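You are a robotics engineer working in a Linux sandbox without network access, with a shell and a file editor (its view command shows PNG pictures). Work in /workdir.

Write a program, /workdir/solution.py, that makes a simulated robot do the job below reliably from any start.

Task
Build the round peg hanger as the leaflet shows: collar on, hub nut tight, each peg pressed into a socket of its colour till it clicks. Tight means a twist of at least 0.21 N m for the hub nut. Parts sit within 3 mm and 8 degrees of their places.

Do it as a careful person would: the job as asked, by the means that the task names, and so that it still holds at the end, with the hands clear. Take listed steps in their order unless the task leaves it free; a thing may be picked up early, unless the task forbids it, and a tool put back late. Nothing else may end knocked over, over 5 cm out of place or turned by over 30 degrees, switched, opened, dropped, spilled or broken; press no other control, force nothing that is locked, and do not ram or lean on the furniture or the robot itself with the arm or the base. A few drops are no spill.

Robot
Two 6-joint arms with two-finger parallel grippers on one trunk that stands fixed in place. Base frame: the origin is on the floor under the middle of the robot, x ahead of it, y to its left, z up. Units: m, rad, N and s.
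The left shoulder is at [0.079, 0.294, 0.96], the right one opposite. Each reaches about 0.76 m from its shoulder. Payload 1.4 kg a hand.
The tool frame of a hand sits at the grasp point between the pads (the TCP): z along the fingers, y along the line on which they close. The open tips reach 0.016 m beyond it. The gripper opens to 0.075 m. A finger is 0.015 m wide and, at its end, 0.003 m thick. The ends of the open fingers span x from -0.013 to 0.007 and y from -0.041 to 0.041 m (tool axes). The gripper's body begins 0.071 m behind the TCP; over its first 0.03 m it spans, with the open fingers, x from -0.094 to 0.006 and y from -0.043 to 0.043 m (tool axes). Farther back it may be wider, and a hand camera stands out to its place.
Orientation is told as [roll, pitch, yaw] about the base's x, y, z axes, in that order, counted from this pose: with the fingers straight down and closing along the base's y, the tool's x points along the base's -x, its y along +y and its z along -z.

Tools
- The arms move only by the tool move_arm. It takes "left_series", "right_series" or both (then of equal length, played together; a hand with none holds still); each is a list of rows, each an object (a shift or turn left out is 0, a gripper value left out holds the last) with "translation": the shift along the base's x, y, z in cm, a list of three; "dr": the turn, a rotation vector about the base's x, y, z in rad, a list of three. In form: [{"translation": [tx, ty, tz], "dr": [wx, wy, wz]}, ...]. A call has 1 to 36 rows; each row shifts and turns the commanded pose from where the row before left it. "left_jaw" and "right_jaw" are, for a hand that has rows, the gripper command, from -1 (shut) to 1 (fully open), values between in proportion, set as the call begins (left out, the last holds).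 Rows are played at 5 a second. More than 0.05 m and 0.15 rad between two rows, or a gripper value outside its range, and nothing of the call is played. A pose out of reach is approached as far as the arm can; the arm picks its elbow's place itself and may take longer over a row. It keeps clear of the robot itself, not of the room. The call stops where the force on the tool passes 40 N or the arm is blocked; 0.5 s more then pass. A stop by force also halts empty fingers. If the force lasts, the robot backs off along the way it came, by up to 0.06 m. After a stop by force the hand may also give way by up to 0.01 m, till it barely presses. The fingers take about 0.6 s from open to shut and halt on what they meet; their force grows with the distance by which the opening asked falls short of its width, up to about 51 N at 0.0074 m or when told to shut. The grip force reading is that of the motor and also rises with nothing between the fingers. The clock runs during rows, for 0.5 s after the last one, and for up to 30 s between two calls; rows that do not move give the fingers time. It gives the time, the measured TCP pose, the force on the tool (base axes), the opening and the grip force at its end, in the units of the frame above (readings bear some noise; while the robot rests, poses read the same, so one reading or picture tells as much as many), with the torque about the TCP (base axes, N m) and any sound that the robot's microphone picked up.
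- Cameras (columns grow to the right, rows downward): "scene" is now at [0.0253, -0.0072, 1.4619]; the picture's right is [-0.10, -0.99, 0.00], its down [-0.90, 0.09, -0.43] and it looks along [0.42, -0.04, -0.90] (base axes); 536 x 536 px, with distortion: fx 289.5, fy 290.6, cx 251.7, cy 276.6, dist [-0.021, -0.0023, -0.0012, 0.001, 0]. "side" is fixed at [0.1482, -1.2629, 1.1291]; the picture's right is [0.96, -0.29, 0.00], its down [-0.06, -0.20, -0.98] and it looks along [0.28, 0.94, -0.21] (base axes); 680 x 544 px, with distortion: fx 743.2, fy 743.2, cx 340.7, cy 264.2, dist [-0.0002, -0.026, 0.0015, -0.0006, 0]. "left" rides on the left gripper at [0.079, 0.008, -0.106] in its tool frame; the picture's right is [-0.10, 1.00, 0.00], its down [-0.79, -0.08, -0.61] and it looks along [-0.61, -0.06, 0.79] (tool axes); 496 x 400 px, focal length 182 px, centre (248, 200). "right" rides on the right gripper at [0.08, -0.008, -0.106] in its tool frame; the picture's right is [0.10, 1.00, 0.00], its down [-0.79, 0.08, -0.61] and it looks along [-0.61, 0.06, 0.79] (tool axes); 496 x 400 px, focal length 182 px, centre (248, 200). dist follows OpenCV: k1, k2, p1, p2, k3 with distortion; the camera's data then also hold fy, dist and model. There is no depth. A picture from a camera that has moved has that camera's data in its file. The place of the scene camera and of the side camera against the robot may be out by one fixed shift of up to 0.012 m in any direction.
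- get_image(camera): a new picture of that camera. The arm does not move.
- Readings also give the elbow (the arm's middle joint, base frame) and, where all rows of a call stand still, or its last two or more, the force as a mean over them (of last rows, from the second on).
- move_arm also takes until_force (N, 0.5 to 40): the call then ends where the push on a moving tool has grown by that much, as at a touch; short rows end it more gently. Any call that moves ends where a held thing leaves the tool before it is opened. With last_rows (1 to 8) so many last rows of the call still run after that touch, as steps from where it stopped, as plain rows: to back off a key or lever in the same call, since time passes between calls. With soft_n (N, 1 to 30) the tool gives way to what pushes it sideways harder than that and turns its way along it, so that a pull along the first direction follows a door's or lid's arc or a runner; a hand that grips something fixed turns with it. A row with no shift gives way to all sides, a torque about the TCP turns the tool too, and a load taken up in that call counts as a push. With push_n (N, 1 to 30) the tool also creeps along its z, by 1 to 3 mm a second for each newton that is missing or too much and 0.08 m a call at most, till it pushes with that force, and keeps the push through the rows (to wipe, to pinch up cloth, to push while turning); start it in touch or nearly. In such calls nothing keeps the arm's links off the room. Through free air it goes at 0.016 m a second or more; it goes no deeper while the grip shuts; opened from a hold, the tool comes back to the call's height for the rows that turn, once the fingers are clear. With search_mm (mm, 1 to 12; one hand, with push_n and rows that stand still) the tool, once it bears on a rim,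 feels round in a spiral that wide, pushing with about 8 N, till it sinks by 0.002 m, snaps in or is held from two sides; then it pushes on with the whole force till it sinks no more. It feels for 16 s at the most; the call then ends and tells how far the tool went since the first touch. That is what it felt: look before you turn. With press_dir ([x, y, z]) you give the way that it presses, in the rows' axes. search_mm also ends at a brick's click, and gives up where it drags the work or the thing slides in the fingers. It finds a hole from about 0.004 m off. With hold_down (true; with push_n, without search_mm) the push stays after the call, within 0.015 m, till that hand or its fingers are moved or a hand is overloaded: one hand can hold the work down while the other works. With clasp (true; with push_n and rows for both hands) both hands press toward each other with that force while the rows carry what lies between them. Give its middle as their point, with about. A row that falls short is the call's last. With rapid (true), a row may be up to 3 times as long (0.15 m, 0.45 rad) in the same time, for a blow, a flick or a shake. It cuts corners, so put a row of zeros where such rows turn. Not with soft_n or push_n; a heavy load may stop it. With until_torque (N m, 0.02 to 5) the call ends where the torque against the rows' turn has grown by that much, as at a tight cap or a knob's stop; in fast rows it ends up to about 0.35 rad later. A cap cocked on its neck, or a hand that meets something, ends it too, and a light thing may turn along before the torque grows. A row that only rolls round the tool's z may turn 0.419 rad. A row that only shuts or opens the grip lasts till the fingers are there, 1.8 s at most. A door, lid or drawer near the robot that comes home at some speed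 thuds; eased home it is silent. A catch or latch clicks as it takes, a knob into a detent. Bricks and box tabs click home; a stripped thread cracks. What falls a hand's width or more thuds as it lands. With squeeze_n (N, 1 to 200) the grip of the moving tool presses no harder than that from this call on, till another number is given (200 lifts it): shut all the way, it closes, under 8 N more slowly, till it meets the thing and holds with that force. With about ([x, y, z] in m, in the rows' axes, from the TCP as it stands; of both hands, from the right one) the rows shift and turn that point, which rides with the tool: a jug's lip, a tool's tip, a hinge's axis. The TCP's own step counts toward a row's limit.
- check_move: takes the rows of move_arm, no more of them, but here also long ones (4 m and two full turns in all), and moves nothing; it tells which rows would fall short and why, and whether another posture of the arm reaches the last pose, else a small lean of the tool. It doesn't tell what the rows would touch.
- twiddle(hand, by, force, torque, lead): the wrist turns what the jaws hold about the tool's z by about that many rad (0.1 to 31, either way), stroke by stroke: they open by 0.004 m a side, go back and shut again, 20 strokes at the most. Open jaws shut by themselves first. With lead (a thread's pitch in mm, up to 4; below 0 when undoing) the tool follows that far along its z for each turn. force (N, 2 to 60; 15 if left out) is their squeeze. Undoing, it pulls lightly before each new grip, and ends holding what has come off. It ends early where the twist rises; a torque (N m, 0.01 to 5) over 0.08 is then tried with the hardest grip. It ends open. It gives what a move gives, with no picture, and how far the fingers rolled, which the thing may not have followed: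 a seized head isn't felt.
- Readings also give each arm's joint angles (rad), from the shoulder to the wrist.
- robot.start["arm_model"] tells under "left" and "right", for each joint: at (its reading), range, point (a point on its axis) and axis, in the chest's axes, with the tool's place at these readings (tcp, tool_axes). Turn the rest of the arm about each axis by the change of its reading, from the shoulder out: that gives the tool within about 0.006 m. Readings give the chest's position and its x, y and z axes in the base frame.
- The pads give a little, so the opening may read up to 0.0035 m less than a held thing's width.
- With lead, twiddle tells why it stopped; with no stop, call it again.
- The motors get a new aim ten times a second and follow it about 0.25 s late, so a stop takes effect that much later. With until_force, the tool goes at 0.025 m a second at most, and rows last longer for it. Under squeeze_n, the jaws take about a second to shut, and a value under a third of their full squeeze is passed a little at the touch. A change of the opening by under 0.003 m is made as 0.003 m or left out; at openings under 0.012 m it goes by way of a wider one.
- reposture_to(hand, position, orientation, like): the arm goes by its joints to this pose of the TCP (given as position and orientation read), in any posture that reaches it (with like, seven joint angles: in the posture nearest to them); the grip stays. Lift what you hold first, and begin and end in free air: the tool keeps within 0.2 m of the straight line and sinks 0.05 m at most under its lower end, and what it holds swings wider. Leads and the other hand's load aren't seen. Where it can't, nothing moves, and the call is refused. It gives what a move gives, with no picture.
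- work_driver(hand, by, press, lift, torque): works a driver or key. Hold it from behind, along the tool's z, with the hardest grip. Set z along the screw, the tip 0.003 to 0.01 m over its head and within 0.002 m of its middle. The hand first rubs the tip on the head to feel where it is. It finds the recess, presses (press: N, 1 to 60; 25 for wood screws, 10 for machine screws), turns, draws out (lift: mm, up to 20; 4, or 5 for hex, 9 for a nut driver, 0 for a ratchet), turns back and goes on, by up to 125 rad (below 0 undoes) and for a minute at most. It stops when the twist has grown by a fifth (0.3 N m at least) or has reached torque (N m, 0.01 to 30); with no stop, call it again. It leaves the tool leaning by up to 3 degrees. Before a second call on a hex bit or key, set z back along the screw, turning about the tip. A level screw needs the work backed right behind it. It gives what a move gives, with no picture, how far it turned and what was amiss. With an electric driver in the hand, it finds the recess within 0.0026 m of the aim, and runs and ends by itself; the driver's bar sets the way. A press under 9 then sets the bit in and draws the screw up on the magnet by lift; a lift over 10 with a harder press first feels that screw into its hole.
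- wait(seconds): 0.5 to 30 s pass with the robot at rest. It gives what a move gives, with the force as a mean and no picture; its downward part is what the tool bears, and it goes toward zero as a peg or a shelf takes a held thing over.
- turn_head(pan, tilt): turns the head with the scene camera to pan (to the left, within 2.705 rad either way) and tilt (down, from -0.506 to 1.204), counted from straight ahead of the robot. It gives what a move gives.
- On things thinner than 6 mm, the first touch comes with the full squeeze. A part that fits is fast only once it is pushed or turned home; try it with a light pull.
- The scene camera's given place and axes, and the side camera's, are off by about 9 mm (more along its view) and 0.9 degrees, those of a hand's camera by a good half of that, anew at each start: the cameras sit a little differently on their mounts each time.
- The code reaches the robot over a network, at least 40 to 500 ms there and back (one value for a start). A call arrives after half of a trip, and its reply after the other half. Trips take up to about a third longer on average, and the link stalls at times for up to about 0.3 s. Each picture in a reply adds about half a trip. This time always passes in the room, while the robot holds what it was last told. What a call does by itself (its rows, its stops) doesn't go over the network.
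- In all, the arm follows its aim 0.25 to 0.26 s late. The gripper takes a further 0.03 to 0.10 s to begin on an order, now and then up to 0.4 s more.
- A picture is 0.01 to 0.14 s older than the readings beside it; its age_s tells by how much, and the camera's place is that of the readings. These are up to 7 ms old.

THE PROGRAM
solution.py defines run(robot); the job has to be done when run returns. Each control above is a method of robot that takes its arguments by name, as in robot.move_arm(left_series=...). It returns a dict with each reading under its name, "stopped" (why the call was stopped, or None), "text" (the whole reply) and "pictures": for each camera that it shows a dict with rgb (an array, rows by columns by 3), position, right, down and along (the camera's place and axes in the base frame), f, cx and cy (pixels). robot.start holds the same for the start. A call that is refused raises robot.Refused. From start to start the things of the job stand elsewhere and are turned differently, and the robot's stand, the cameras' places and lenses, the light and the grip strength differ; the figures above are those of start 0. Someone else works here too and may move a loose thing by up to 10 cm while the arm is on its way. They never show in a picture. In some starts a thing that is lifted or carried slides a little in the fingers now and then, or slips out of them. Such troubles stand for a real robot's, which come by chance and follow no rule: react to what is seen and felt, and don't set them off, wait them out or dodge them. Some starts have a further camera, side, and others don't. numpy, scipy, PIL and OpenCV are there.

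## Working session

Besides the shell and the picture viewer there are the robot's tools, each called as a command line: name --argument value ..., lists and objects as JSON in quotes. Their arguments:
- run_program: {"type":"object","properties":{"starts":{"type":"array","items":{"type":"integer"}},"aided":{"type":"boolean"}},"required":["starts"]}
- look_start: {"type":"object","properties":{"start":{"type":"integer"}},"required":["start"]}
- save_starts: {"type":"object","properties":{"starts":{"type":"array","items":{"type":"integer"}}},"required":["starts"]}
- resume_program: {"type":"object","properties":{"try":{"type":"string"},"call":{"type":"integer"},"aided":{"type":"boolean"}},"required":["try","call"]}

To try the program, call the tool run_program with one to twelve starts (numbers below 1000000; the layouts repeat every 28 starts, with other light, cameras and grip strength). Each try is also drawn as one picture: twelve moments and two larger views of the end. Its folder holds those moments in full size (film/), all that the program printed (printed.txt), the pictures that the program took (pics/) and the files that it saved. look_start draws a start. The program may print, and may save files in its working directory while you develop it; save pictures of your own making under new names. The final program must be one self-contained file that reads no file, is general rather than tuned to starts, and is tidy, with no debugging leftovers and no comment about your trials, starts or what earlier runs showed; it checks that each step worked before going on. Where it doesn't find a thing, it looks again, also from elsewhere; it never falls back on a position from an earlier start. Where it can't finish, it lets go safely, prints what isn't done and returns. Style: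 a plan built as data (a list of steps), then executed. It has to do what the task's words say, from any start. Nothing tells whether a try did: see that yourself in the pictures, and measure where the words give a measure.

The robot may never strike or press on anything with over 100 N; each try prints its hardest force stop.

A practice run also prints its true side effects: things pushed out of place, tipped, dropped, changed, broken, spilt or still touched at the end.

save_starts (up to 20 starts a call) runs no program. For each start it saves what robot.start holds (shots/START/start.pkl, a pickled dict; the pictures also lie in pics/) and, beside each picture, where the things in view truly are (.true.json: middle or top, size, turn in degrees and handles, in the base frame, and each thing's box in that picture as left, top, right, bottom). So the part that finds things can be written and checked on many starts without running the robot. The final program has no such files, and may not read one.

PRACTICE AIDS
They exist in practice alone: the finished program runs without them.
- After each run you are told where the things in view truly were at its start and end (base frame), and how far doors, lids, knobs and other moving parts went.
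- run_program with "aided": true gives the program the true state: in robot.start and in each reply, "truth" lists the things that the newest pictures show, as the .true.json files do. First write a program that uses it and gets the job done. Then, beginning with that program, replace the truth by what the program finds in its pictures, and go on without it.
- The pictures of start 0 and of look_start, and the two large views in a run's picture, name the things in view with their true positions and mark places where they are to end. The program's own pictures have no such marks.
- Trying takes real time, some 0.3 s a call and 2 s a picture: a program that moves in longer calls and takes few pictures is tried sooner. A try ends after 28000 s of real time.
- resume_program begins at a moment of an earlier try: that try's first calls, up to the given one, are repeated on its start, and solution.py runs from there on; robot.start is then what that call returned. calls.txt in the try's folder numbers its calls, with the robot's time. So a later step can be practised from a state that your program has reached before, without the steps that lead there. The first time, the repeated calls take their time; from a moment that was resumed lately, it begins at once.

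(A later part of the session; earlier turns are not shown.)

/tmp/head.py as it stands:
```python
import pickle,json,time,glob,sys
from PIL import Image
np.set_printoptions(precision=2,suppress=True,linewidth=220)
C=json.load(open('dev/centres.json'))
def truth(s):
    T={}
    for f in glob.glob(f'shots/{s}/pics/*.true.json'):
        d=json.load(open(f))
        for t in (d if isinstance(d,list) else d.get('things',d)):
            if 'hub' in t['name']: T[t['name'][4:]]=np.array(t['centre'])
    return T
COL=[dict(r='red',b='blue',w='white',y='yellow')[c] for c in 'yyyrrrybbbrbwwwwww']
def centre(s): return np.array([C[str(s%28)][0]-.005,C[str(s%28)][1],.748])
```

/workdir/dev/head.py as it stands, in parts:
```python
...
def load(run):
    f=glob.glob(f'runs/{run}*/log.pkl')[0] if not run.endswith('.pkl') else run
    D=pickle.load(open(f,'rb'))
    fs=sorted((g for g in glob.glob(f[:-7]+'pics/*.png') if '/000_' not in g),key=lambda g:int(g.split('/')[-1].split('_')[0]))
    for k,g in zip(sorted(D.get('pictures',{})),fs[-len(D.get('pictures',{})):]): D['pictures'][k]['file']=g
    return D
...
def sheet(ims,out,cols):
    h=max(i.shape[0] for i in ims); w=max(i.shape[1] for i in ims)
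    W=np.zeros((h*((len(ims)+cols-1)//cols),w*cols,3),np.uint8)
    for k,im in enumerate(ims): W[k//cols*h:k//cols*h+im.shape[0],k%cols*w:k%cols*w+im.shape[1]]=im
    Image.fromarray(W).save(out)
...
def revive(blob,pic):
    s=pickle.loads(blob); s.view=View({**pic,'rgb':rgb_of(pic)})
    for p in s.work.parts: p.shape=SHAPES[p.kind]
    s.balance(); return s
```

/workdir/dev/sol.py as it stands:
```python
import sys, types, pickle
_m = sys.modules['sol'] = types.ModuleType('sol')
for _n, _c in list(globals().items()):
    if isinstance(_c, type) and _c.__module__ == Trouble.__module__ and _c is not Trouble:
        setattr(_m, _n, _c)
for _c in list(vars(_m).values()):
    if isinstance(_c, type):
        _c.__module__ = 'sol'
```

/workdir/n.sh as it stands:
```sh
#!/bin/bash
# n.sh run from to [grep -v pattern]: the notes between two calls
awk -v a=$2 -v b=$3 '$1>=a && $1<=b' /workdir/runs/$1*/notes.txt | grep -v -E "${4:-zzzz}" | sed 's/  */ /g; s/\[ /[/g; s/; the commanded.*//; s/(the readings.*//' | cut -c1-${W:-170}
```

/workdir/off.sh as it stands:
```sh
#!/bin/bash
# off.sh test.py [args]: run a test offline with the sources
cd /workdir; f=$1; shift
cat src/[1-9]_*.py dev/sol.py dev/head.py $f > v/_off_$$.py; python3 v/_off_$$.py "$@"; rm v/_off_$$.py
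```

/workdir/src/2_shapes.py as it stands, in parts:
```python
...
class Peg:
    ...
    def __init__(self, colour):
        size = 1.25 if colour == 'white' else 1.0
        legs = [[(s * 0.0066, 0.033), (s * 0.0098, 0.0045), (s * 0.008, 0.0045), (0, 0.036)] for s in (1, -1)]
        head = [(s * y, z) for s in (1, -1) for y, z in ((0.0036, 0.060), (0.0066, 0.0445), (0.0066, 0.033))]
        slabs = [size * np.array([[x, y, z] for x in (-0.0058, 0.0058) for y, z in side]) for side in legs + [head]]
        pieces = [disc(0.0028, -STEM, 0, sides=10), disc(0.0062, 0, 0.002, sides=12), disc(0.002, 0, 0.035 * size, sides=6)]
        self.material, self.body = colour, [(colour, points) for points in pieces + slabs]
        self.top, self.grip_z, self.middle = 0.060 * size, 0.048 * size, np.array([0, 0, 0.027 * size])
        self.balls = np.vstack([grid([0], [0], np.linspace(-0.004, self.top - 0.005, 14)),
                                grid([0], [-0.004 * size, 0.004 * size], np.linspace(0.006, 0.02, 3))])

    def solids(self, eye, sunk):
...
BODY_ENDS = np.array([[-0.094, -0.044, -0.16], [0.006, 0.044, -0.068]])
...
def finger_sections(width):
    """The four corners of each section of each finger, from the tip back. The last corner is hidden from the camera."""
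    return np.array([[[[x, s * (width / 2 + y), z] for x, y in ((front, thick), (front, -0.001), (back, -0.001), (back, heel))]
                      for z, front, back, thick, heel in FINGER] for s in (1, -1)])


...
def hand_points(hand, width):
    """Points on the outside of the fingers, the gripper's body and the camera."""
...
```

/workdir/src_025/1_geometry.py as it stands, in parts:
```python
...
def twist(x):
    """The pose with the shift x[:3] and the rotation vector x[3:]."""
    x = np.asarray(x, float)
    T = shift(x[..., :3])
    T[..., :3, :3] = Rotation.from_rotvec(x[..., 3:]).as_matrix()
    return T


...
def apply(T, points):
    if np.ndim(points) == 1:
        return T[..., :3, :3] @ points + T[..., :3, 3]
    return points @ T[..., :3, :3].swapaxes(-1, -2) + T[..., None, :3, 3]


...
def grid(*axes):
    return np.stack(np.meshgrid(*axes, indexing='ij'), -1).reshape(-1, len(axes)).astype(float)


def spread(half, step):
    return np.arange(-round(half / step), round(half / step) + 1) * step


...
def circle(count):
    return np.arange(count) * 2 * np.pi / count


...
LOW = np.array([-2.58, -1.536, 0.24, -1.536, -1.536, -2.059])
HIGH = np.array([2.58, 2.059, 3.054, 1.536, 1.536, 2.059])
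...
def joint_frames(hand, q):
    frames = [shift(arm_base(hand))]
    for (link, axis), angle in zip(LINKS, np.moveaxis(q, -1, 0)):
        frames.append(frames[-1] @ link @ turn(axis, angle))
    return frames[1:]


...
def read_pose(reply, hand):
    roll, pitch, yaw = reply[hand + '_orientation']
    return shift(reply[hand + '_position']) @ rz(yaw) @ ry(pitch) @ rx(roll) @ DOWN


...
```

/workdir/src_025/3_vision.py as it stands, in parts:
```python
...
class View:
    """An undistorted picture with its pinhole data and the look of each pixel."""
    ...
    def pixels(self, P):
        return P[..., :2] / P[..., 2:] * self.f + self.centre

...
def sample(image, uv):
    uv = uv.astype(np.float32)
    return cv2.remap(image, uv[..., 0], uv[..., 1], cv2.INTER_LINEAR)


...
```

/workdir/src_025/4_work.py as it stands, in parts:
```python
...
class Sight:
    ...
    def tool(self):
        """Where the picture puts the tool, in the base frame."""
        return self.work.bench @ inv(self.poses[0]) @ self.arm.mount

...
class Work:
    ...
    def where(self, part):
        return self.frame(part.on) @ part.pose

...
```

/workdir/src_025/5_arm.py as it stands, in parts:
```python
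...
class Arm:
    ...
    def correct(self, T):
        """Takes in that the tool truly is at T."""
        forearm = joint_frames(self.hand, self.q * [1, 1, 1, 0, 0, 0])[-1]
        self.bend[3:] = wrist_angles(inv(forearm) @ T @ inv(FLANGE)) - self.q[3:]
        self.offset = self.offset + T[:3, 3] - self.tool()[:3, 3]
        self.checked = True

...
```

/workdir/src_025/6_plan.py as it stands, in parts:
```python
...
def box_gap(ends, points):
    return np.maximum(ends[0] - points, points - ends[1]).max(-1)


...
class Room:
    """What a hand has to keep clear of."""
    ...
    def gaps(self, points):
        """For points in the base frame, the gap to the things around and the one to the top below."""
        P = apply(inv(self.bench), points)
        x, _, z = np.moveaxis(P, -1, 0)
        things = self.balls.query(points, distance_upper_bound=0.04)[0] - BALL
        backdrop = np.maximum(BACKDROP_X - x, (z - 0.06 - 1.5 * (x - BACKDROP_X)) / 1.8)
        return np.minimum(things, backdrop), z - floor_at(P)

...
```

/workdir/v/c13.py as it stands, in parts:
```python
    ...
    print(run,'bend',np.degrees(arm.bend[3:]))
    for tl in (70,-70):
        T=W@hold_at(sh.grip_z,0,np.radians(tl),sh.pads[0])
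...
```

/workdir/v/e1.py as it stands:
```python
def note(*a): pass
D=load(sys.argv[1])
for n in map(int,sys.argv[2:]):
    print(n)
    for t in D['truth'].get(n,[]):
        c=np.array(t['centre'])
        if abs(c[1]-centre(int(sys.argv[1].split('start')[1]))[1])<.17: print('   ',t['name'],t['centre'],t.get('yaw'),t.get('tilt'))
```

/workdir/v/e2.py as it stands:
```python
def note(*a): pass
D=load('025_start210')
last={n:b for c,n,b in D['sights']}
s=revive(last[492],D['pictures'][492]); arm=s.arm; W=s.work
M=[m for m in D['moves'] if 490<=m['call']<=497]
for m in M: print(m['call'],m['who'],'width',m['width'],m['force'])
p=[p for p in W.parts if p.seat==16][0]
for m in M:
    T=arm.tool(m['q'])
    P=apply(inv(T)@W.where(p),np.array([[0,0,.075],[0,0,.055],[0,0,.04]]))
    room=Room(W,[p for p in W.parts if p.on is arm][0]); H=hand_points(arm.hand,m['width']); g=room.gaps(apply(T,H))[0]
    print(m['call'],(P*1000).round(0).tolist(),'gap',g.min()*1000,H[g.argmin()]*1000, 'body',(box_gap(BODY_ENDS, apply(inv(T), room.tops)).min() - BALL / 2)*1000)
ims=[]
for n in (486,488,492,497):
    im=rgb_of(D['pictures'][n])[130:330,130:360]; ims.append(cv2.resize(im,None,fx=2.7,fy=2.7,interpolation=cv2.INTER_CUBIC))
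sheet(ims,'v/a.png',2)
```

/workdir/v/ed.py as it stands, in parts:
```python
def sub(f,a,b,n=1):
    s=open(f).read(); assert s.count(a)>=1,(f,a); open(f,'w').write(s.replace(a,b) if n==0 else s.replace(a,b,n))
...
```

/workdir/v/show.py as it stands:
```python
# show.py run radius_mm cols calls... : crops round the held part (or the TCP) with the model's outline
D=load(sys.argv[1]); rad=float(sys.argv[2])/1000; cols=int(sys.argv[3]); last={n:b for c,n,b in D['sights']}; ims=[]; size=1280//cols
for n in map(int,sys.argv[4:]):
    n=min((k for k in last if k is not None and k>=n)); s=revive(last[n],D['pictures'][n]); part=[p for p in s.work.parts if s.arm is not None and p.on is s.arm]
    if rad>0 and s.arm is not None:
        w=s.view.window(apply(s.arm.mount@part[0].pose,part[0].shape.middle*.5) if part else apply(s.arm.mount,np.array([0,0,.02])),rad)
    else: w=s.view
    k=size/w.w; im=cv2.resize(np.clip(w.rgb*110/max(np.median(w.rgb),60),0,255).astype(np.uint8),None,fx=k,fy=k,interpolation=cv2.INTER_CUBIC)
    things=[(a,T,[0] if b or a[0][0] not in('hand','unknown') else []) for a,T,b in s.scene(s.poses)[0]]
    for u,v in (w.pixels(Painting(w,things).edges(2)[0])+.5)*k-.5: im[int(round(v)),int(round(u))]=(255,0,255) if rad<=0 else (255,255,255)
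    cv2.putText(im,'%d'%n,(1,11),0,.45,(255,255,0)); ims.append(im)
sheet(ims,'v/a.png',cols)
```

```bash
cd /workdir && cat > v/x.py <<'E'
exec(open('v/ed.py').read())
sub('src/2_shapes.py','''        self.balls = np.vstack([grid([0], [0], np.linspace(-0.004, self.top - 0.005, 14)),
''','''        self.balls = np.vstack([grid([0], [0], np.linspace(-0.004, self.top - 0.005, 14)),
                                grid(np.array([-1, 1]) * (0.0058 * size - 0.0038), [0], [self.top - 0.0051]),
''')
E
python3 v/x.py; ./off.sh v/e2.py | tail -4; ./off.sh v/p2_.py > v/p2_new.txt & cd /workdir && ./off.sh v/p1_.py > v/p1_new.txt; wait; diff v/p2_old.txt v/p2_new.txt; cat v/p1_new.txt; ./off.sh v/c13.py
```

```text
491 [[-55.0, 34.0, -45.0], [-64.0, 34.0, -27.0], [-71.0, 33.0, -14.0]] gap 6.278407396680847 [-48.   -24.95 -47.  ] body 20.176140609033723
494 [[-54.0, 34.0, -53.0], [-62.0, 34.0, -35.0], [-69.0, 34.0, -21.0]] gap 0.014566703951392548 [-55.   -29.45 -54.  ] body 15.68702519897425
495 [[-53.0, 34.0, -52.0], [-62.0, 34.0, -34.0], [-68.0, 34.0, -21.0]] gap -2.4696623169642353 [-48.  -35.3 -47. ] body 16.501821107284268
496 [[-63.0, 34.0, -29.0], [-72.0, 34.0, -11.0], [-79.0, 34.0, 2.0]] gap 20.15396121346147 [-41.  -31.2 -40. ] body 20.77267310466319
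1c1
< 0 0.54 -0.1 yR-45:4 bR-35:3 bL-40:2
---
> 0 0.54 -0.1 yR-45:5 bR-45:4 bL-40:3
3c3
< 2 0.49 0.0 yL-65f:3
---
> 2 0.49 0.0 yL-65f:3 bR-30:2
5c5
< 4 0.54 0.0 rL-55:6 yR-70:10>yL-45:5 bR-45:5
---
> 4 0.54 0.0 rL-55:6 yR-70:9>yL-45:5 bR-45:5
10,11c10,11
< 14 0.34 -0.05 rL30:3 bL15f:2
< 15 0.49 -0.1 yR-40:2
---
> 14 0.34 -0.05 rL20f:5 yR-5:2 bL10f:2
> 15 0.49 -0.1 yR-45:5
13c13
< 20 0.49 0.05 yL-40:5 bL-45:3
---
> 20 0.49 0.05 yL-45:5 bR-45:4
15c15
< 26 0.49 -0.05 rR-70:2 yR-45:3
---
> 26 0.49 -0.05 rR-70:2 yL-65f:4
0 [ 0.54 -0.1 ] cR-25:2 nR-55:1  0.5
1 [ 0.39 -0.1 ] cL15:2 nR-0:1  1.1
2 [0.49 0.  ] cL-20:2 nR-20:1  0.7
3 [0.39 0.  ] cL-25:2 nR-20:3>nL-0:1  5.3
4 [0.54 0.  ] cL-30:2 nR-30:1  0.5
5 [ 0.39 -0.15] cR-10:2 nR-0:0  0.8
6 [0.49 0.  ] cL-20:2 nR-20:1  0.7
7 [0.39 0.  ] cL5:2 nR-60:3  0.8
8 [ 0.39 -0.05] cL5:2 nR-15:0  0.9
9 [0.49 0.  ] cL-30:2 nR50:5  0.3
10 [0.39 0.  ] cL5:2 nR-0:1  0.8
11 [0.49 0.  ] cL-20:2 nR-20:1  0.6
12 [ 0.44 -0.1 ] cR5:2 nR10:0  0.9
13 [ 0.44 -0.15] cR5:2 nR-0:0  0.8
14 [ 0.34 -0.05] cL25:2 nR-10:3>nR-10:1  5.1
15 [ 0.49 -0.1 ] cR-10:2 nR5:0  0.8
16 [ 0.39 -0.1 ] cR20:2 nR-0:0  1.1
17 [ 0.49 -0.1 ] cL-35:4 nR-0:1  0.4
18 [ 0.39 -0.1 ] cL15:2 nR-0:1  1.1
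19 [0.44 0.  ] cL10:2 nR-0:1  0.9
20 [0.49 0.05] cL5:2 nR-0:3>nR-25:1  3.5
21 [ 0.34 -0.15] cR25:2 nR70:31>nR-60:1  2.9
22 [ 0.39 -0.05] cL5:2 nR10:1  1.0
23 [ 0.54 -0.1 ] cR-40:3 nR10:1  0.4
24 [0.49 0.  ] cL-30:3 nR-20:1  0.3
25 [ 0.39 -0.15] cR5:2 nR-0:3>nR-0:0  4.0
26 [ 0.49 -0.05] cR20:2 nR10:1  0.7
27 [ 0.39 -0.1 ] cR10:2 nR15:1  0.9
024_start273 bend [-1.79 -1.37 -1.9 ]
   chosen z [-0.34 -0.34 -0.88] top [-54.46 -52.53 -69.74] box 8.5 things -2.3 floor 1.1 body 7.9
   fine 2.3 pad 1 tilt -72 z [-0.36 -0.42 -0.83] top [-49.58 -60.24 -64.34] box 16.2 things 4.3 floor 2.3 body 11.5
   fine 2.7 pad 1 tilt -70 z [-0.32 -0.41 -0.85] top [-52.78 -60.24 -62.11] box 16.2 things 5.4 floor 2.7 body 5.7
   grid 28.9 z [-0.3  -0.49 -0.82] top [-50.87 -67.49 -56.87] box 23.5 things -1.5 floor 1.3 body 3.0
024_start301 bend [-2.23 -0.31 -0.95]
   chosen z [-0.34  0.06 -0.94] top [-61.    -6.12 -81.78] box -13.8 things -0.0 floor 2.2 body 13.2
   fine 7.0 pad 1 tilt -72 z [-0.34 -0.5  -0.8 ] top [-50.34 -64.83 -60.02] box 20.8 things 0.5 floor -0.5 body 8.7
   fine 7.9 pad 1 tilt -70 z [-0.32 -0.42 -0.85] top [-55.17 -57.45 -62.77] box 13.4 things 3.3 floor -0.7 body 5.0
   grid 7.9 z [-0.32 -0.42 -0.85] top [-55.17 -57.45 -62.77] box 13.4 things 3.3 floor -0.7 body 5.0
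024_start329 bend [-3.07 -1.46 -0.61]
   chosen z [-0.37 -0.08 -0.93] top [-60.08 -17.28 -81.13] box -13.1 things -1.0 floor 2.3 body 12.4
   fine 16.6 pad 1 tilt -68 z [-0.3  -0.47 -0.83] top [-57.36 -59.35 -59.73] box 15.3 things 5.6 floor -1.7 body 2.1
   fine 17.6 pad 1 tilt -70 z [-0.32 -0.54 -0.78] top [-52.39 -66.65 -56.99] box 22.7 things 1.3 floor -1.7 body 4.4
   grid 17.6 z [-0.32 -0.54 -0.78] top [-52.39 -66.65 -56.99] box 22.7 things 1.3 floor -1.7 body 4.4
024_start357 bend [-2.53 -1.4  -2.19]
   chosen z [-0.33 -0.44 -0.83] top [-54.03 -58.59 -64.14] box 14.6 things 3.3 floor 0.7 body 8.2
   fine 2.4 pad 1 tilt -70 z [-0.33 -0.44 -0.83] top [-54.03 -58.59 -61.14] box 14.6 things 4.2 floor 3.2 body 10.4
   fine 2.5 pad 1 tilt -68 z [-0.29 -0.44 -0.85] top [-57.08 -58.59 -58.71] box 14.6 things 5.7 floor 3.0 body 6.6
   grid 2.4 z [-0.33 -0.44 -0.83] top [-54.03 -58.59 -61.14] box 14.6 things 4.2 floor 3.2 body 10.4
```

```bash
cd /workdir && sed -i "s/^for run in .*/for run in ('025_start385','025_start413','024_start273','024_start357'):/; s/for tl in (70,-70):/for tl in (70,-70,80,-80):/" v/c13.py && ./off.sh v/c13.py; ./n.sh 025_start385 40 100 "nudge|in hand|look"; ./off.sh v/e1.py 025_start385 1 | head -0; grep -h -A3 "nut" shots/21/pics/000_right.true.json | head -12
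```

```text
025_start385 bend [-3.12 -0.99 -1.13]
   chosen z [-0.15 -0.45 -0.88] top [-62.87 -63.83 -51.25] box 19.8 things 13.3 floor -0.9 body -14.8
   chosen z [-0.32 -0.47 -0.82] top [-51.8  -63.83 -61.29] box 19.8 things 1.1 floor -0.4 body 6.8
   fine 3.3 pad 1 tilt -80 z [-0.32 -0.47 -0.82] top [-51.8  -63.83 -58.29] box 19.8 things 1.8 floor 2.1 body 7.7
   fine 3.4 pad 1 tilt -82 z [-0.36 -0.48 -0.8 ] top [-48.77 -63.83 -60.48] box 19.8 things 1.8 floor 1.2 body 10.5
   grid 3.3 z [-0.32 -0.47 -0.82] top [-51.8  -63.83 -58.29] box 19.8 things 1.8 floor 2.1 body 7.7
025_start413 bend [-2.26 -1.37 -1.44]
   chosen z [-0.35 -0.38 -0.86] top [-52.06 -55.74 -68.  ] box 11.7 things 0.5 floor 2.0 body 10.7
   chosen z [-0.5  -0.39 -0.77] top [-38.25 -55.74 -75.9 ] box 11.7 things -3.8 floor -2.7 body 15.2
   fine 3.0 pad 1 tilt -70 z [-0.33 -0.46 -0.83] top [-50.28 -63.22 -60.12] box 19.2 things 2.4 floor 3.0 body 8.6
   fine 3.0 pad 1 tilt -72 z [-0.36 -0.46 -0.81] top [-47.18 -63.22 -62.24] box 19.2 things 1.8 floor 2.1 body 11.3
   grid 3.8 z [-0.35 -0.38 -0.86] top [-52.06 -55.74 -65.  ] box 11.7 things 0.9 floor 4.6 body 11.5
024_start273 bend [-1.79 -1.37 -1.9 ]
   chosen z [-0.34 -0.34 -0.88] top [-54.46 -52.53 -69.74] box 8.5 things -2.3 floor 1.1 body 7.9
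   chosen z [-0.49 -0.35 -0.8 ] top [-40.31 -52.53 -78.03] box 8.5 things -4.6 floor -1.0 body 15.0
   fine 2.3 pad 1 tilt -72 z [-0.36 -0.42 -0.83] top [-49.58 -60.24 -64.34] box 16.2 things 4.3 floor 2.3 body 11.5
   fine 2.7 pad 1 tilt -70 z [-0.32 -0.41 -0.85] top [-52.78 -60.24 -62.11] box 16.2 things 5.4 floor 2.7 body 5.7
   grid 28.9 z [-0.3  -0.49 -0.82] top [-50.87 -67.49 -56.87] box 23.5 things -1.5 floor 1.3 body 3.0
024_start357 bend [-2.53 -1.4  -2.19]
   chosen z [-0.33 -0.44 -0.83] top [-54.03 -58.59 -64.14] box 14.6 things 3.3 floor 0.7 body 8.2
   chosen z [-0.49 -0.45 -0.75] top [-40.85 -58.59 -72.44] box 14.6 things -2.4 floor -5.5 body 14.0
   fine 2.4 pad 1 tilt -70 z [-0.33 -0.44 -0.83] top [-54.03 -58.59 -61.14] box 14.6 things 4.2 floor 3.2 body 10.4
   fine 2.5 pad 1 tilt -68 z [-0.29 -0.44 -0.85] top [-57.08 -58.59 -58.71] box 14.6 things 5.7 floor 3.0 body 6.6
   grid 2.4 z [-0.33 -0.44 -0.83] top [-54.03 -58.59 -61.14] box 14.6 things 4.2 floor 3.2 body 10.4
 42 91 seat collar 0 high -0.8 fit 0.55
 42 91 == hub nut on
 44 95 head [429 236] [539 391] wheel [1. -0.7 -0.4]
 46 102 find nut [-148. -204.] fit 0.83 [-157.8 -202.2 4.5] axis [-84.1 0. 54. ]
 48 111 find nut [-148. -204.] fit 0.83 [-158.1 -202.5 4.5] axis [-84.1 0. 54. ] two
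 48 111 way nut right cost 13.9 [-151.4 -202.5 0.2] to bench None tilt 80 hold [6.9 0. 12.2]
 50 122 again fit 1.00 [0. 0. 0.]
 52 126 again fit 1.00 [0. 0. 0.]
 54 129 TROUBLE something keeps the right hand from its place
 57 136 way nut right cost 16.3 [-151.4 -202.5 0.2] to bench None tilt 80 hold [6.9 0. 12.2]
 59 141 again fit 1.00 [0. 0. 0.]
 61 144 again fit 1.00 [0. 0. 0.]
 63 147 TROUBLE something keeps the right hand from its place
 66 154 way nut right cost 18.7 [-151.4 -202.5 0.2] to bench None tilt 80 hold [6.9 0. 12.2]
 68 160 again fit 1.00 [0. 0. 0.]
 70 163 again fit 1.00 [0. 0. 0.]
 72 166 TROUBLE something keeps the right hand from its place
 75 173 way nut right cost 21.7 [-151.4 -202.5 0.2] to bench None tilt 80 hold [6.9 0. 12.2]
 77 178 again fit 1.00 [0. 0. 0.]
 79 182 again fit 1.00 [0. 0. 0.]
 81 185 TROUBLE something keeps the right hand from its place
 84 192 way nut right cost 24.7 [-151.4 -202.5 0.2] to bench None tilt 80 hold [6.9 0. 12.2]
 86 197 again fit 1.00 [0. 0. 0.]
 88 201 again fit 1.00 [0. 0. 0.]
 90 204 TROUBLE something keeps the right hand from its place
 93 211 way nut right cost 27.6 [-151.4 -202.5 0.2] to bench None tilt 80 hold [6.9 0. 12.2]
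 95 216 again fit 1.00 [0. 0. 0.]
 97 220 again fit 1.00 [0. 0. 0.]
 99 223 TROUBLE something keeps the right hand from its place
 99 223 == letting go
{"time_s": 0.0, "things": [{"name": "hub collar", "centre": [0.228, 0.018, 0.756], "size": [0.03, 0.03, 0.016], "yaw": -90.0, "tilt": 0, "foot_top_z": [0.748, 0.764]}, {"name": "hub nut", "centre": [0.181, -0.353, 0.752], "size": [0.028, 0.028, 0.016], "yaw": -88.0, "tilt": 48, "foot_top_z": [0.734, 0.77], "box": [330, 54, 353, 79]}, {"name": "hanger peg", "centre": [0.265, 0.072, 0.785], "size": [0.02, 0.013, 0.07], "yaw": -90.0, "tilt": 0, "foot_top_z": [0.75, 0.82]}, {"name": "hanger peg", "centre": [0.265, -0.427, 0.785], "size": [0.02, 0.013, 0.07], "yaw": -90.0, "tilt": 0, "foot_top_z": [0.75, 0.82], "box": [271, 124, 286, 146]}, {"name": "hanger peg", "centre": [0.345, 0.182, 0.785], "size": [0.02, 0.013, 0.07], "yaw": -90.0, "tilt": 0, "foot_top_z": [0.75, 0.82]}, {"name": "hanger peg", "centre": [0.265, 0.127, 0.785], "size": [0.02, 0.013, 0.07], "yaw": -90.0, "tilt": 0, "foot_top_z": [0.75, 0.82]}, {"name": "hanger peg", "centre": [0.265, -0.482, 0.785], "size": [0.02, 0.013, 0.07], "yaw": -90.0, "tilt": 0, "foot_top_z": [0.75, 0.82], "box": [238, 121, 250, 143]}, {"name": "hanger peg", "centre": [0.345, 0.072, 0.785], "size": [0.02, 0.013, 0.07], "yaw": -90.0, "tilt": 0, "foot_top_z": [0.75, 0.82]}, {"name": "hanger peg", "centre": [0.265, 0.182, 0.785], "size": [0.02, 0.013, 0.07], "yaw": -90.0, "tilt": 0, "foot_top_z": [0.75, 0.82]}, {"name": "hanger peg", "centre": [0.265, -0.372, 0.785], "size": [0.02, 0.013, 0.07], "yaw": -90.0, "tilt": 0, "foot_top_z": [0.75, 0.82], "box": [305, 126, 325, 149]}, {"name": "hanger peg", "centre": [0.345, -0.427, 0.785], "size": [0.02, 0.013, 0.07], "yaw": -90.0, "tilt": 0,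 "foot_top_z": [0.75, 0.82], "box": [265, 168, 277, 192]}, {"name": "hanger peg", "centre": [0.345, 0.127, 0.785], "size": [0.02, 0.013, 0.07], "yaw": -90.0, "tilt": 0, "foot_top_z": [0.75, 0.82]}, {"name": "hanger peg", "centre": [0.345, -0.482, 0.785], "size": [0.02, 0.013, 0.07], "yaw": -90.0, "tilt": 0, "foot_top_z": [0.75, 0.82], "box": [237, 166, 247, 190]}, {"name": "hanger peg", "centre": [0.345, -0.372, 0.785], "size": [0.02, 0.013, 0.07], "yaw": -90.0, "tilt": 0, "foot_top_z": [0.75, 0.82], "box": [294, 170, 309, 194]}, {"name": "large hanger peg", "centre": [0.425, 0.072, 0.792], "size": [0.025, 0.015, 0.085], "yaw": -90.0, "tilt": 0, "foot_top_z": [0.75, 0.835], "box": [483, 217, 496, 231]}, {"name": "large hanger peg", "centre": [0.425, 0.127, 0.792], "size": [0.025, 0.015, 0.085], "yaw": -90.0, "tilt": 0, "foot_top_z": [0.75, 0.835]}]}Exception ignored on flushing sys.stdout:
BrokenPipeError: [Errno 32] Broken pipe
```

```bash
cd /workdir && ./n.sh 025_start385 48 57; cat > v/e5.py <<'E'
def note(*a): pass
D=load('025_start385')
last={n:b for c,n,b in D['sights']}
s=revive(last[52],D['pictures'][52]); arm=s.arm; W=s.work; arm.correct(s.tool())
room=Room(W,W.parts[1])
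for m in D['moves']:
    if 49<=m['call']<=56:
        T=arm.tool(m['q']); H=hand_points(arm.hand,m['width']); g,f=room.gaps(apply(T,H)); P=apply(inv(T),room.tops); k=box_gap(BODY_ENDS,P).argmin()
        print(m['call'],m['who'],'tcp',(inv(W.bench)@T)[:3,3]*1000,'aim-q',(arm.tool(m['aims'][-1])-T)[:3,3]*1000,m['force'],m['torque'],'gap %.1f'%(g.min()*1000),H[g.argmin()]*1000,'floor %.1f'%(f.min()*1000),'top',P[k]*1000,'nut',apply(inv(T)@W.where(W.parts[1]),W.parts[1].shape.middle)*1000)
        for t in D['truth'].get(m['call'],[]):
            if norm(np.array(t['centre'])[:2]-[.22,-.36])<.06: print('      ',t['name'],t['centre'],t['tilt'])
E
./off.sh v/e5.py; ./off.sh v/show.py 025_start385 0 2 50 52
```

```text
 48 111 look 0 [115 770] [146 923] jump [0.9 2.8 0.5] wheel [0.3 -0.1 -3.2]
 48 111 find nut [-148. -204.] fit 0.83 [-158.1 -202.5 4.5] axis [-84.1 0. 54. ] two
 48 111 way nut right cost 13.9 [-151.4 -202.5 0.2] to bench None tilt 80 hold [6.9 0. 12.2]
 50 122 look 0 [118 39] [142 57] jump [-2.3 -2.2 0.5] wheel [-0.3 -0.3 -4.5]
 50 122 again fit 1.00 [0. 0. 0.]
 52 126 look 0 [135 0] [159 0] jump [-0.5 1.1 1.8] wheel [-0.3 -0.3 -4.5]
 52 126 again fit 1.00 [0. 0. 0.]
 54 129 nudge [-0.6 -7.1 -19.2] -> [3.9 -6.3 -19.7]
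 54 129 TROUBLE something keeps the right hand from its place
 57 136 way nut right cost 16.3 [-151.4 -202.5 0.2] to bench None tilt 80 hold [6.9 0. 12.2]
49 glide tcp [-162.87 -190.63  154.27] aim-q [-3.36  1.74  0.8 ] [2.8, -0.5, -0.6] [0.0, -0.06, 0.07] gap 257.4 [-94.  44. -68.] floor 142.6 top [-185.16  -36.52   34.09] nut [-62.79  47.8  127.93]
       hub nut [0.181, -0.353, 0.752] 48
       hanger peg [0.265, -0.372, 0.785] 0
51 glide tcp [-162.14 -187.41   36.24] aim-q [-2.97  0.66 -2.65] [0.7, -1.8, 1.9] [-0.03, 0.15, 0.04] gap 20.1 [-85.   43.7 -60. ] floor 24.2 top [-63.79 -65.7  -36.75] nut [-15.13  -1.57  31.91]
       hub nut [0.181, -0.353, 0.752] 48
       hanger peg [0.265, -0.372, 0.785] 0
53 glide tcp [-157.71 -192.02   31.09] aim-q [  1.33  -7.97 -19.59] [-1.9, 6.3, 24.5] [1.89, -2.5, 0.52] gap 14.7 [-85.   43.5 -60. ] floor 19.6 top [-54.57 -63.78 -44.53] nut [-9.89  0.33 26.8 ]
       hub nut [0.181, -0.353, 0.752] 48
       hanger peg [0.265, -0.372, 0.785] 0
54 glide tcp [-162.19 -192.77   31.59] aim-q [ -2.56 -10.56 -22.85] [-2.6, 5.7, 31.5] [2.38, -3.22, 0.73] gap 12.9 [-94.  44. -68.] floor 20.8 top [-56.77 -64.55 -48.17] nut [-14.99  -0.44  24.89]
       hub nut [0.181, -0.353, 0.752] 48
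       hanger peg [0.265, -0.372, 0.785] 0
55 let_go tcp [-158.81 -191.39   34.45] aim-q [-3.37 -1.42 -2.86] [2.9, 1.2, 5.5] [0.61, -0.57, -0.08] gap 15.2 [-55.  -43.7 -54. ] floor 22.8 top [-54.83 -63.72 -44.2 ] nut [-13.08   0.09  29.14]
       hub nut [0.181, -0.353, 0.752] 48
       hanger peg [0.265, -0.372, 0.785] 0
56 let_go tcp [-158.75 -191.35   34.45] aim-q [-0.06 -0.04  0.01] [-0.2, 2.4, 2.8] [0.29, -0.43, -0.03] gap 15.2 [-55.  -43.7 -54. ] floor 22.8 top [-54.77 -63.74 -44.16] nut [-13.01   0.07  29.18]
       hub nut [0.181, -0.353, 0.752] 48
       hanger peg [0.265, -0.372, 0.785] 0
```

View /workdir/v/a.png

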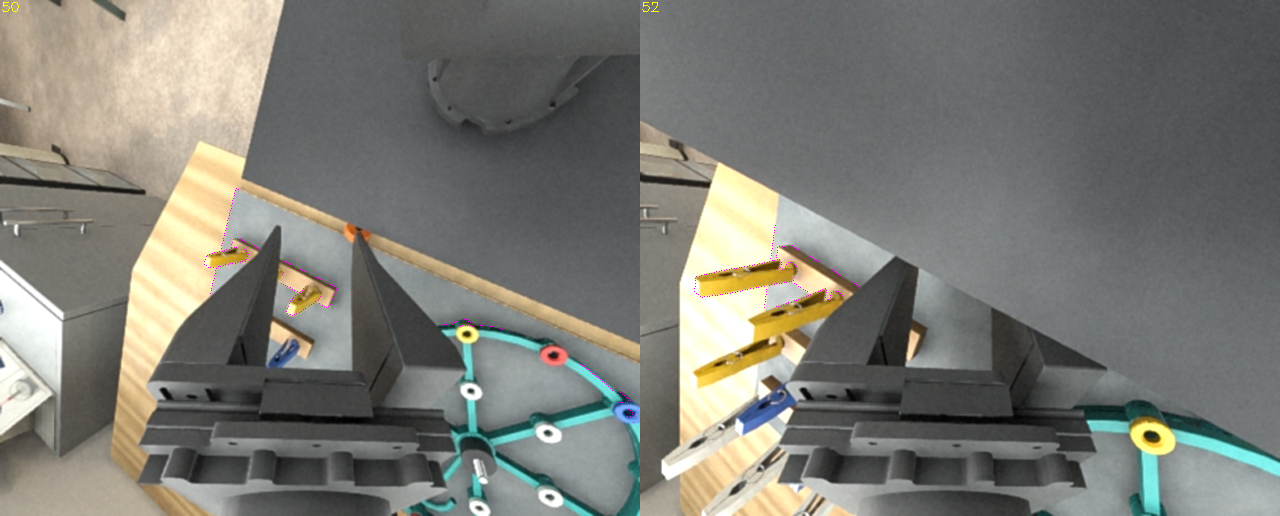

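```bash
cd /workdir && cat > v/e6.py <<'E'
def note(*a): pass
print(LOW,HIGH)
for run,a,b in (('025_start385',49,54),('025_start385',96,99),('025_start413',47,60),('024_start357',47,58)):
  D=load(run); print(run)
  last={n:b for c,n,b in D['sights'] if n}
  n=max(k for k in last if k<=b-2); s=revive(last[n],D['pictures'][n]); arm=s.arm; W=s.work; arm.correct(s.tool())
  for m in D['moves']:
    if a<=m['call']<=b:
        T=arm.tool(m['q']); F=joint_frames(arm.hand,m['q'])
        print(m['call'],m['who'],m['q'],(m['aims'][-1]-m['q']).round(3)*1000,m['force'],m['torque'],'tcp',(inv(W.bench)@T)[:3,3].round(3)*1000, 'heel',(apply(inv(W.bench)@T,np.array([-.093,.044,-.054]))*1000).round())
E
./off.sh v/e6.py; sed -n 60,159p src/1_geometry.py
```

```text
[-2.58 -1.54  0.24 -1.54 -1.54 -2.06] [2.58 2.06 3.05 1.54 1.54 2.06]
025_start385
49 glide [ 0.17  0.1   2.3   1.24 -0.4  -0.06] [  5. -10.   7.   7.  10.  -7.] [2.8, -0.5, -0.6] [0.0, -0.06, 0.07] tcp [-163. -191.  154.] heel [ -72. -118.  145.]
51 glide [ 0.19  0.51  2.42  0.72 -0.4  -0.07] [ -1.  10.   6. -10.   8.  -1.] [0.7, -1.8, 1.9] [-0.03, 0.15, 0.04] tcp [-162. -187.   36.] heel [ -72. -115.   26.]
53 glide [ 0.15  0.54  2.4   0.71 -0.39  0.  ] [ -20.   71.   13. -108.  -42.  -24.] [-1.9, 6.3, 24.5] [1.89, -2.5, 0.52] tcp [-158. -192.   31.] heel [ -69. -117.   20.]
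54 glide [ 0.15  0.56  2.39  0.73 -0.38  0.01] [ -28.   90.   18. -121.  -56.  -44.] [-2.6, 5.7, 31.5] [2.38, -3.22, 0.73] tcp [-162. -193.   32.] heel [ -74. -119.   17.]
025_start385
96 glide [ 0.18  0.52  2.42  0.72 -0.4  -0.07] [  2.  12.   3. -14.   3.  -2.] [0.2, -0.6, 1.3] [-0.11, 0.05, 0.03] tcp [-163. -189.   33.] heel [ -72. -118.   21.]
98 glide [ 0.15  0.56  2.41  0.67 -0.41 -0.02] [-15.  48.  12. -73. -22.  -0.] [0.5, 4.1, 18.1] [1.49, -1.98, 0.26] tcp [-159. -196.   24.] heel [ -70. -123.   12.]
99 glide [ 0.14  0.57  2.4   0.69 -0.41 -0.01] [-18.  64.  15. -89. -28. -16.] [-2.2, 0.8, 8.7] [0.22, -0.53, -0.02] tcp [-159. -197.   25.] heel [ -70. -124.   11.]
025_start413
49 glide [-0.22 -0.34  2.49  0.98  0.16 -1.3 ] [-10. -13.   8.   9.   5.  10.] [3.7, 0.9, 0.9] [-0.11, -0.02, -0.02] tcp [-108. -120.  144.] heel [ -65. -218.  190.]
52 glide [-0.48 -0.5   2.55  1.05 -0.01  1.83] [ 4. -3.  2.  8. -7. -6.] [1.6, -3.3, 1.4] [0.05, -0.07, 0.06] tcp [-164. -267.  146.] heel [-186. -163.  193.]
54 glide [0.87 0.2  1.61 1.3  0.   0.03] [  1.  11. -16.  13.  -4.  -2.] [-1.7, -4.5, -2.1] [0.06, -0.02, 0.04] tcp [-93.  78. 228.] heel [-70. 174. 288.]
55 glide [ 0.1  -0.34  2.39  1.11  0.03 -1.38] [-3. -6. 10.  1.  1.  7.] [2.9, 1.9, 1.5] [0.0, -0.06, -0.05] tcp [-122.  -85.  161.] heel [ -56. -165.  214.]
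58 glide [ 0.09  0.06  2.38  1.16 -0.32  0.65] [ -4. -12.   8.   9.   7.   1.] [3.3, -0.9, -0.8] [-0.02, -0.06, 0.11] tcp [-166. -216.  138.] heel [-121. -108.  138.]
60 glide [ 0.06  0.05  2.38  1.17 -0.31  0.69] [-1. -9.  8.  6. 10. -3.] [3.2, -0.7, -2.0] [-0.01, -0.02, 0.07] tcp [-168. -219.  140.] heel [-123. -112.  142.]
024_start357
48 glide [-1.16  0.14  1.94  1.   -0.02  1.74] [ -3. -12.   6.  -4.   2.   5.] [1.8, -2.9, 1.3] [0.03, 0.05, -0.07] tcp [-207. -469.  172.] heel [-150. -378.  217.]
50 glide [0.88 0.2  1.6  1.29 0.01 0.02] [  6.   5. -12.   9.  -6.  -2.] [-1.8, -2.9, -3.6] [0.04, -0.02, 0.06] tcp [-92.  85. 233.] heel [-68. 181. 295.]
51 glide [ 0.11 -0.33  2.4   1.1   0.04 -1.38] [-6. -4.  8.  5.  1.  6.] [2.6, 1.4, 1.1] [-0.01, -0.03, -0.07] tcp [-124.  -81.  159.] heel [ -57. -160.  211.]
53 glide [-0.49 -0.48  2.6   1.05  0.19 -1.58] [-20. -22.  19.  18.   6.  25.] [2.9, 0.9, 1.4] [-0.09, -0.02, -0.05] tcp [-129. -149.  142.] heel [-142. -258.  180.]
54 let_go [-0.49 -0.48  2.6   1.05  0.19 -1.58] [0. 0. 0. 0. 0. 0.] [3.8, -0.5, 1.5] [-0.07, -0.03, -0.08] tcp [-129. -149.  142.] heel [-142. -258.  180.]
55 glide [-0.29 -0.08  2.32  0.89  0.19 -1.78] [  7.  11. -18. -11.  -9. -12.] [-3.5, -0.1, -1.6] [-0.01, 0.04, 0.06] tcp [ -32. -150.  141.] heel [ -44. -259.  178.]
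58 glide [-0.02 -0.23  2.52  1.05 -0.29  1.07] [  7. -10.  10.   7.   5.  -7.] [3.3, -0.4, -1.3] [-0.03, -0.09, 0.06] tcp [-168. -235.  140.] heel [-152. -122.  159.]
def step_between(A, B):
    """Shift and turn from pose A to pose B, in the base's axes."""
    return np.r_[B[:3, 3] - A[:3, 3], untwist(B @ inv(A))[3:]]


def apply(T, points):
    if np.ndim(points) == 1:
        return T[..., :3, :3] @ points + T[..., :3, 3]
    return points @ T[..., :3, :3].swapaxes(-1, -2) + T[..., None, :3, 3]


def lean(T):
    """The angle between a pose's z and the vertical."""
    return np.arccos(np.clip(T[..., 2, 2], -1, 1))


def grid(*axes):
    return np.stack(np.meshgrid(*axes, indexing='ij'), -1).reshape(-1, len(axes)).astype(float)


def spread(half, step):
    return np.arange(-round(half / step), round(half / step) + 1) * step


def lattice(x, y, z, step):
    return grid(spread(x, step), spread(y, step), spread(z, step))


def circle(count):
    return np.arange(count) * 2 * np.pi / count


# ---------------------------------------------------------------- the arms' kinematics

SIDE = {'left': 1.0, 'right': -1.0}
DOWN = ry(np.pi)
SHOULDER, UPPER_ARM, FOREARM, FOREARM_BEND, WRIST = 0.02, 0.264, np.hypot(0.245, 0.06), np.arctan2(0.06, 0.245), 0.074
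FLANGE = DOWN @ shift([0.044, 0, 0.1663])
# For each joint: the way to it from the one before, and its axis.
LINKS = [(np.eye(4), 2), (shift([SHOULDER, 0, 0]), 1), (up(UPPER_ARM) @ ry(-FOREARM_BEND), 1),
         (up(FOREARM) @ ry(FOREARM_BEND - np.pi), 1), (up(-WRIST), 0), (np.eye(4), 2)]
LOW = np.array([-2.58, -1.536, 0.24, -1.536, -1.536, -2.059])
HIGH = np.array([2.58, 2.059, 3.054, 1.536, 1.536, 2.059])


def arm_base(hand):
    return np.array([0.06, 0.3 * SIDE[hand], 0.96])


def joint_frames(hand, q):
    frames = [shift(arm_base(hand))]
    for (link, axis), angle in zip(LINKS, np.moveaxis(q, -1, 0)):
        frames.append(frames[-1] @ link @ turn(axis, angle))
    return frames[1:]


def forward(hand, q):
    return joint_frames(hand, q)[-1] @ FLANGE


def jacobian(hand, q, point):
    """How a point of the tool shifts, and the tool turns, with each joint: one row a joint."""
    frames = joint_frames(hand, q)
    at = apply(frames[-1] @ FLANGE, point)
    return np.stack([np.concatenate([np.cross(T[..., :3, axis], at - T[..., :3, 3]), T[..., :3, axis]], -1)
                     for T, (_, axis) in zip(frames, LINKS)], -2)


def wrist_angles(M):
    return np.arctan2(M[..., 0, 2], M[..., 2, 2]), np.arcsin(np.clip(-M[..., 1, 2], -1, 1)), np.arctan2(M[..., 1, 0], M[..., 1, 1])


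def inverse(hand, T, spare=0.0):
    """Joint angles for tool poses, as near as the arm gets, and the stretch that is left over."""
    W = T @ inv(FLANGE)
    x, y, z = np.moveaxis(W[..., :3, 3] - arm_base(hand), -1, 0)
    swing = np.arctan2(y, x)
    pitch, roll, spin = wrist_angles(rz(-swing) @ W)
    out, high = np.hypot(x, y) - SHOULDER + WRIST * np.sin(pitch), z + WRIST * np.cos(pitch)
    stretch, most = np.hypot(out, high), UPPER_ARM + FOREARM - spare
    cosine = (np.clip(stretch, 0.02, most) ** 2 - UPPER_ARM ** 2 - FOREARM ** 2) / (2 * UPPER_ARM * FOREARM)
    elbow = np.arccos(np.minimum(cosine, 1))
    lift = np.arctan2(out, high) - np.arctan2(FOREARM * np.sin(elbow), UPPER_ARM + FOREARM * cosine)
    elbow = elbow + FOREARM_BEND
    return np.stack([swing, lift, elbow, pitch + np.pi - lift - elbow, roll, spin], -1), most - stretch


def read_pose(reply, hand):
    roll, pitch, yaw = reply[hand + '_orientation']
    return shift(reply[hand + '_position']) @ rz(yaw) @ ry(pitch) @ rx(roll) @ DOWN


def read_joints(reply, hand):
    """The joint angles that agree best with both their own readings and that of the tool's pose."""
    q = (np.delete(reply[hand + '_joint angles'], 2) - [0, 0, 0, 0, np.pi / 2, 0]) * [-SIDE[hand], 1, 1, 1, SIDE[hand], SIDE[hand]]
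    weight = np.repeat([4, 1], 3)
    J = jacobian(hand, q, np.zeros(3)) * weight
    return q + np.linalg.solve(J @ J.T + np.eye(6), J @ (step_between(forward(hand, q), read_pose(reply, hand)) * weight))
```

```bash
cd /workdir && cat > v/e7.py <<'E'
def note(*a): pass
from scipy.optimize import minimize
ims=[]
for s in map(int,sys.argv[1:]):
    S=pickle.load(open(f'shots/{s}/start.pkl','rb'))
    v=View(S['pictures']['side']); hand='right'
    T=inv(v.told)@read_pose(S,hand); c=apply(T,np.array([-.04,0,-.03]))
    u,w=v.pixels(c[None])[0].astype(int); r=int(v.f*.075/c[2]); K=640/(2*r)
    im=np.array(S['pictures']['side']['rgb'])[w-r:w+r,u-r:u+r]
    im=np.clip(255*(im/255.)**.7,0,255).astype(np.uint8); im=cv2.resize(im,(640,640),interpolation=cv2.INTER_CUBIC)
    g=cv2.cvtColor(im,cv2.COLOR_RGB2GRAY).astype(np.float32); g=cv2.GaussianBlur(np.hypot(cv2.Sobel(g,-1,1,0),cv2.Sobel(g,-1,0,1)),(0,0),2)
    cuts=finger_sections(.075)
    pix=lambda T,P:(v.pixels(apply(T,P))+.5-[u-r,w-r])*K-.5
    dense=lambda P:np.vstack([np.linspace(a,b,8) for a,b in zip(P,P[1:])])
    P=np.vstack([dense(cuts[k][:7,j]) for k in (0,1) for j in (0,1)]+[dense(cuts[k][:3,2]) for k in (0,1)])
    best=max(((sample(g,pix(T@twist(x),P)).mean(),tuple(x)) for x in grid(spread(.024,.0012),[0],spread(.018,.0012),[0],spread(.06,.02),[0])))
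    x=minimize(lambda x:-sample(g,pix(T@twist(x),P)).mean()+((x[3:]/.05)**2).sum()+(x[1]/.01)**2,np.array(best[1]),method='Nelder-Mead',options=dict(initial_simplex=np.array(best[1])+np.vstack([np.zeros(6),np.diag([.001]*3+[.02]*3)]))).x
    T=T@twist(x); print(s,x*1000)
    for k in (0,1):
        for j,col in enumerate([(255,0,0),(255,0,0),(0,200,0),(0,0,255)]):
            for p in pix(T,cuts[k][:,j]): cv2.circle(im,(int(p[0]),int(p[1])),2,col,-1)
    ims.append(im)
sheet(ims,'v/a.png',2)
E
./off.sh v/e7.py 8 17 25 0
```

```text
8 [  5.11   0.25  12.92 -30.31   6.08  17.55]
17 [  0.75  -0.38 -17.73  20.39  38.17  25.28]
25 [ -5.24   1.73  -1.14 -30.19  60.62   3.33]
0 [-21.18   1.02 -15.5  -17.68  10.29  41.83]
```

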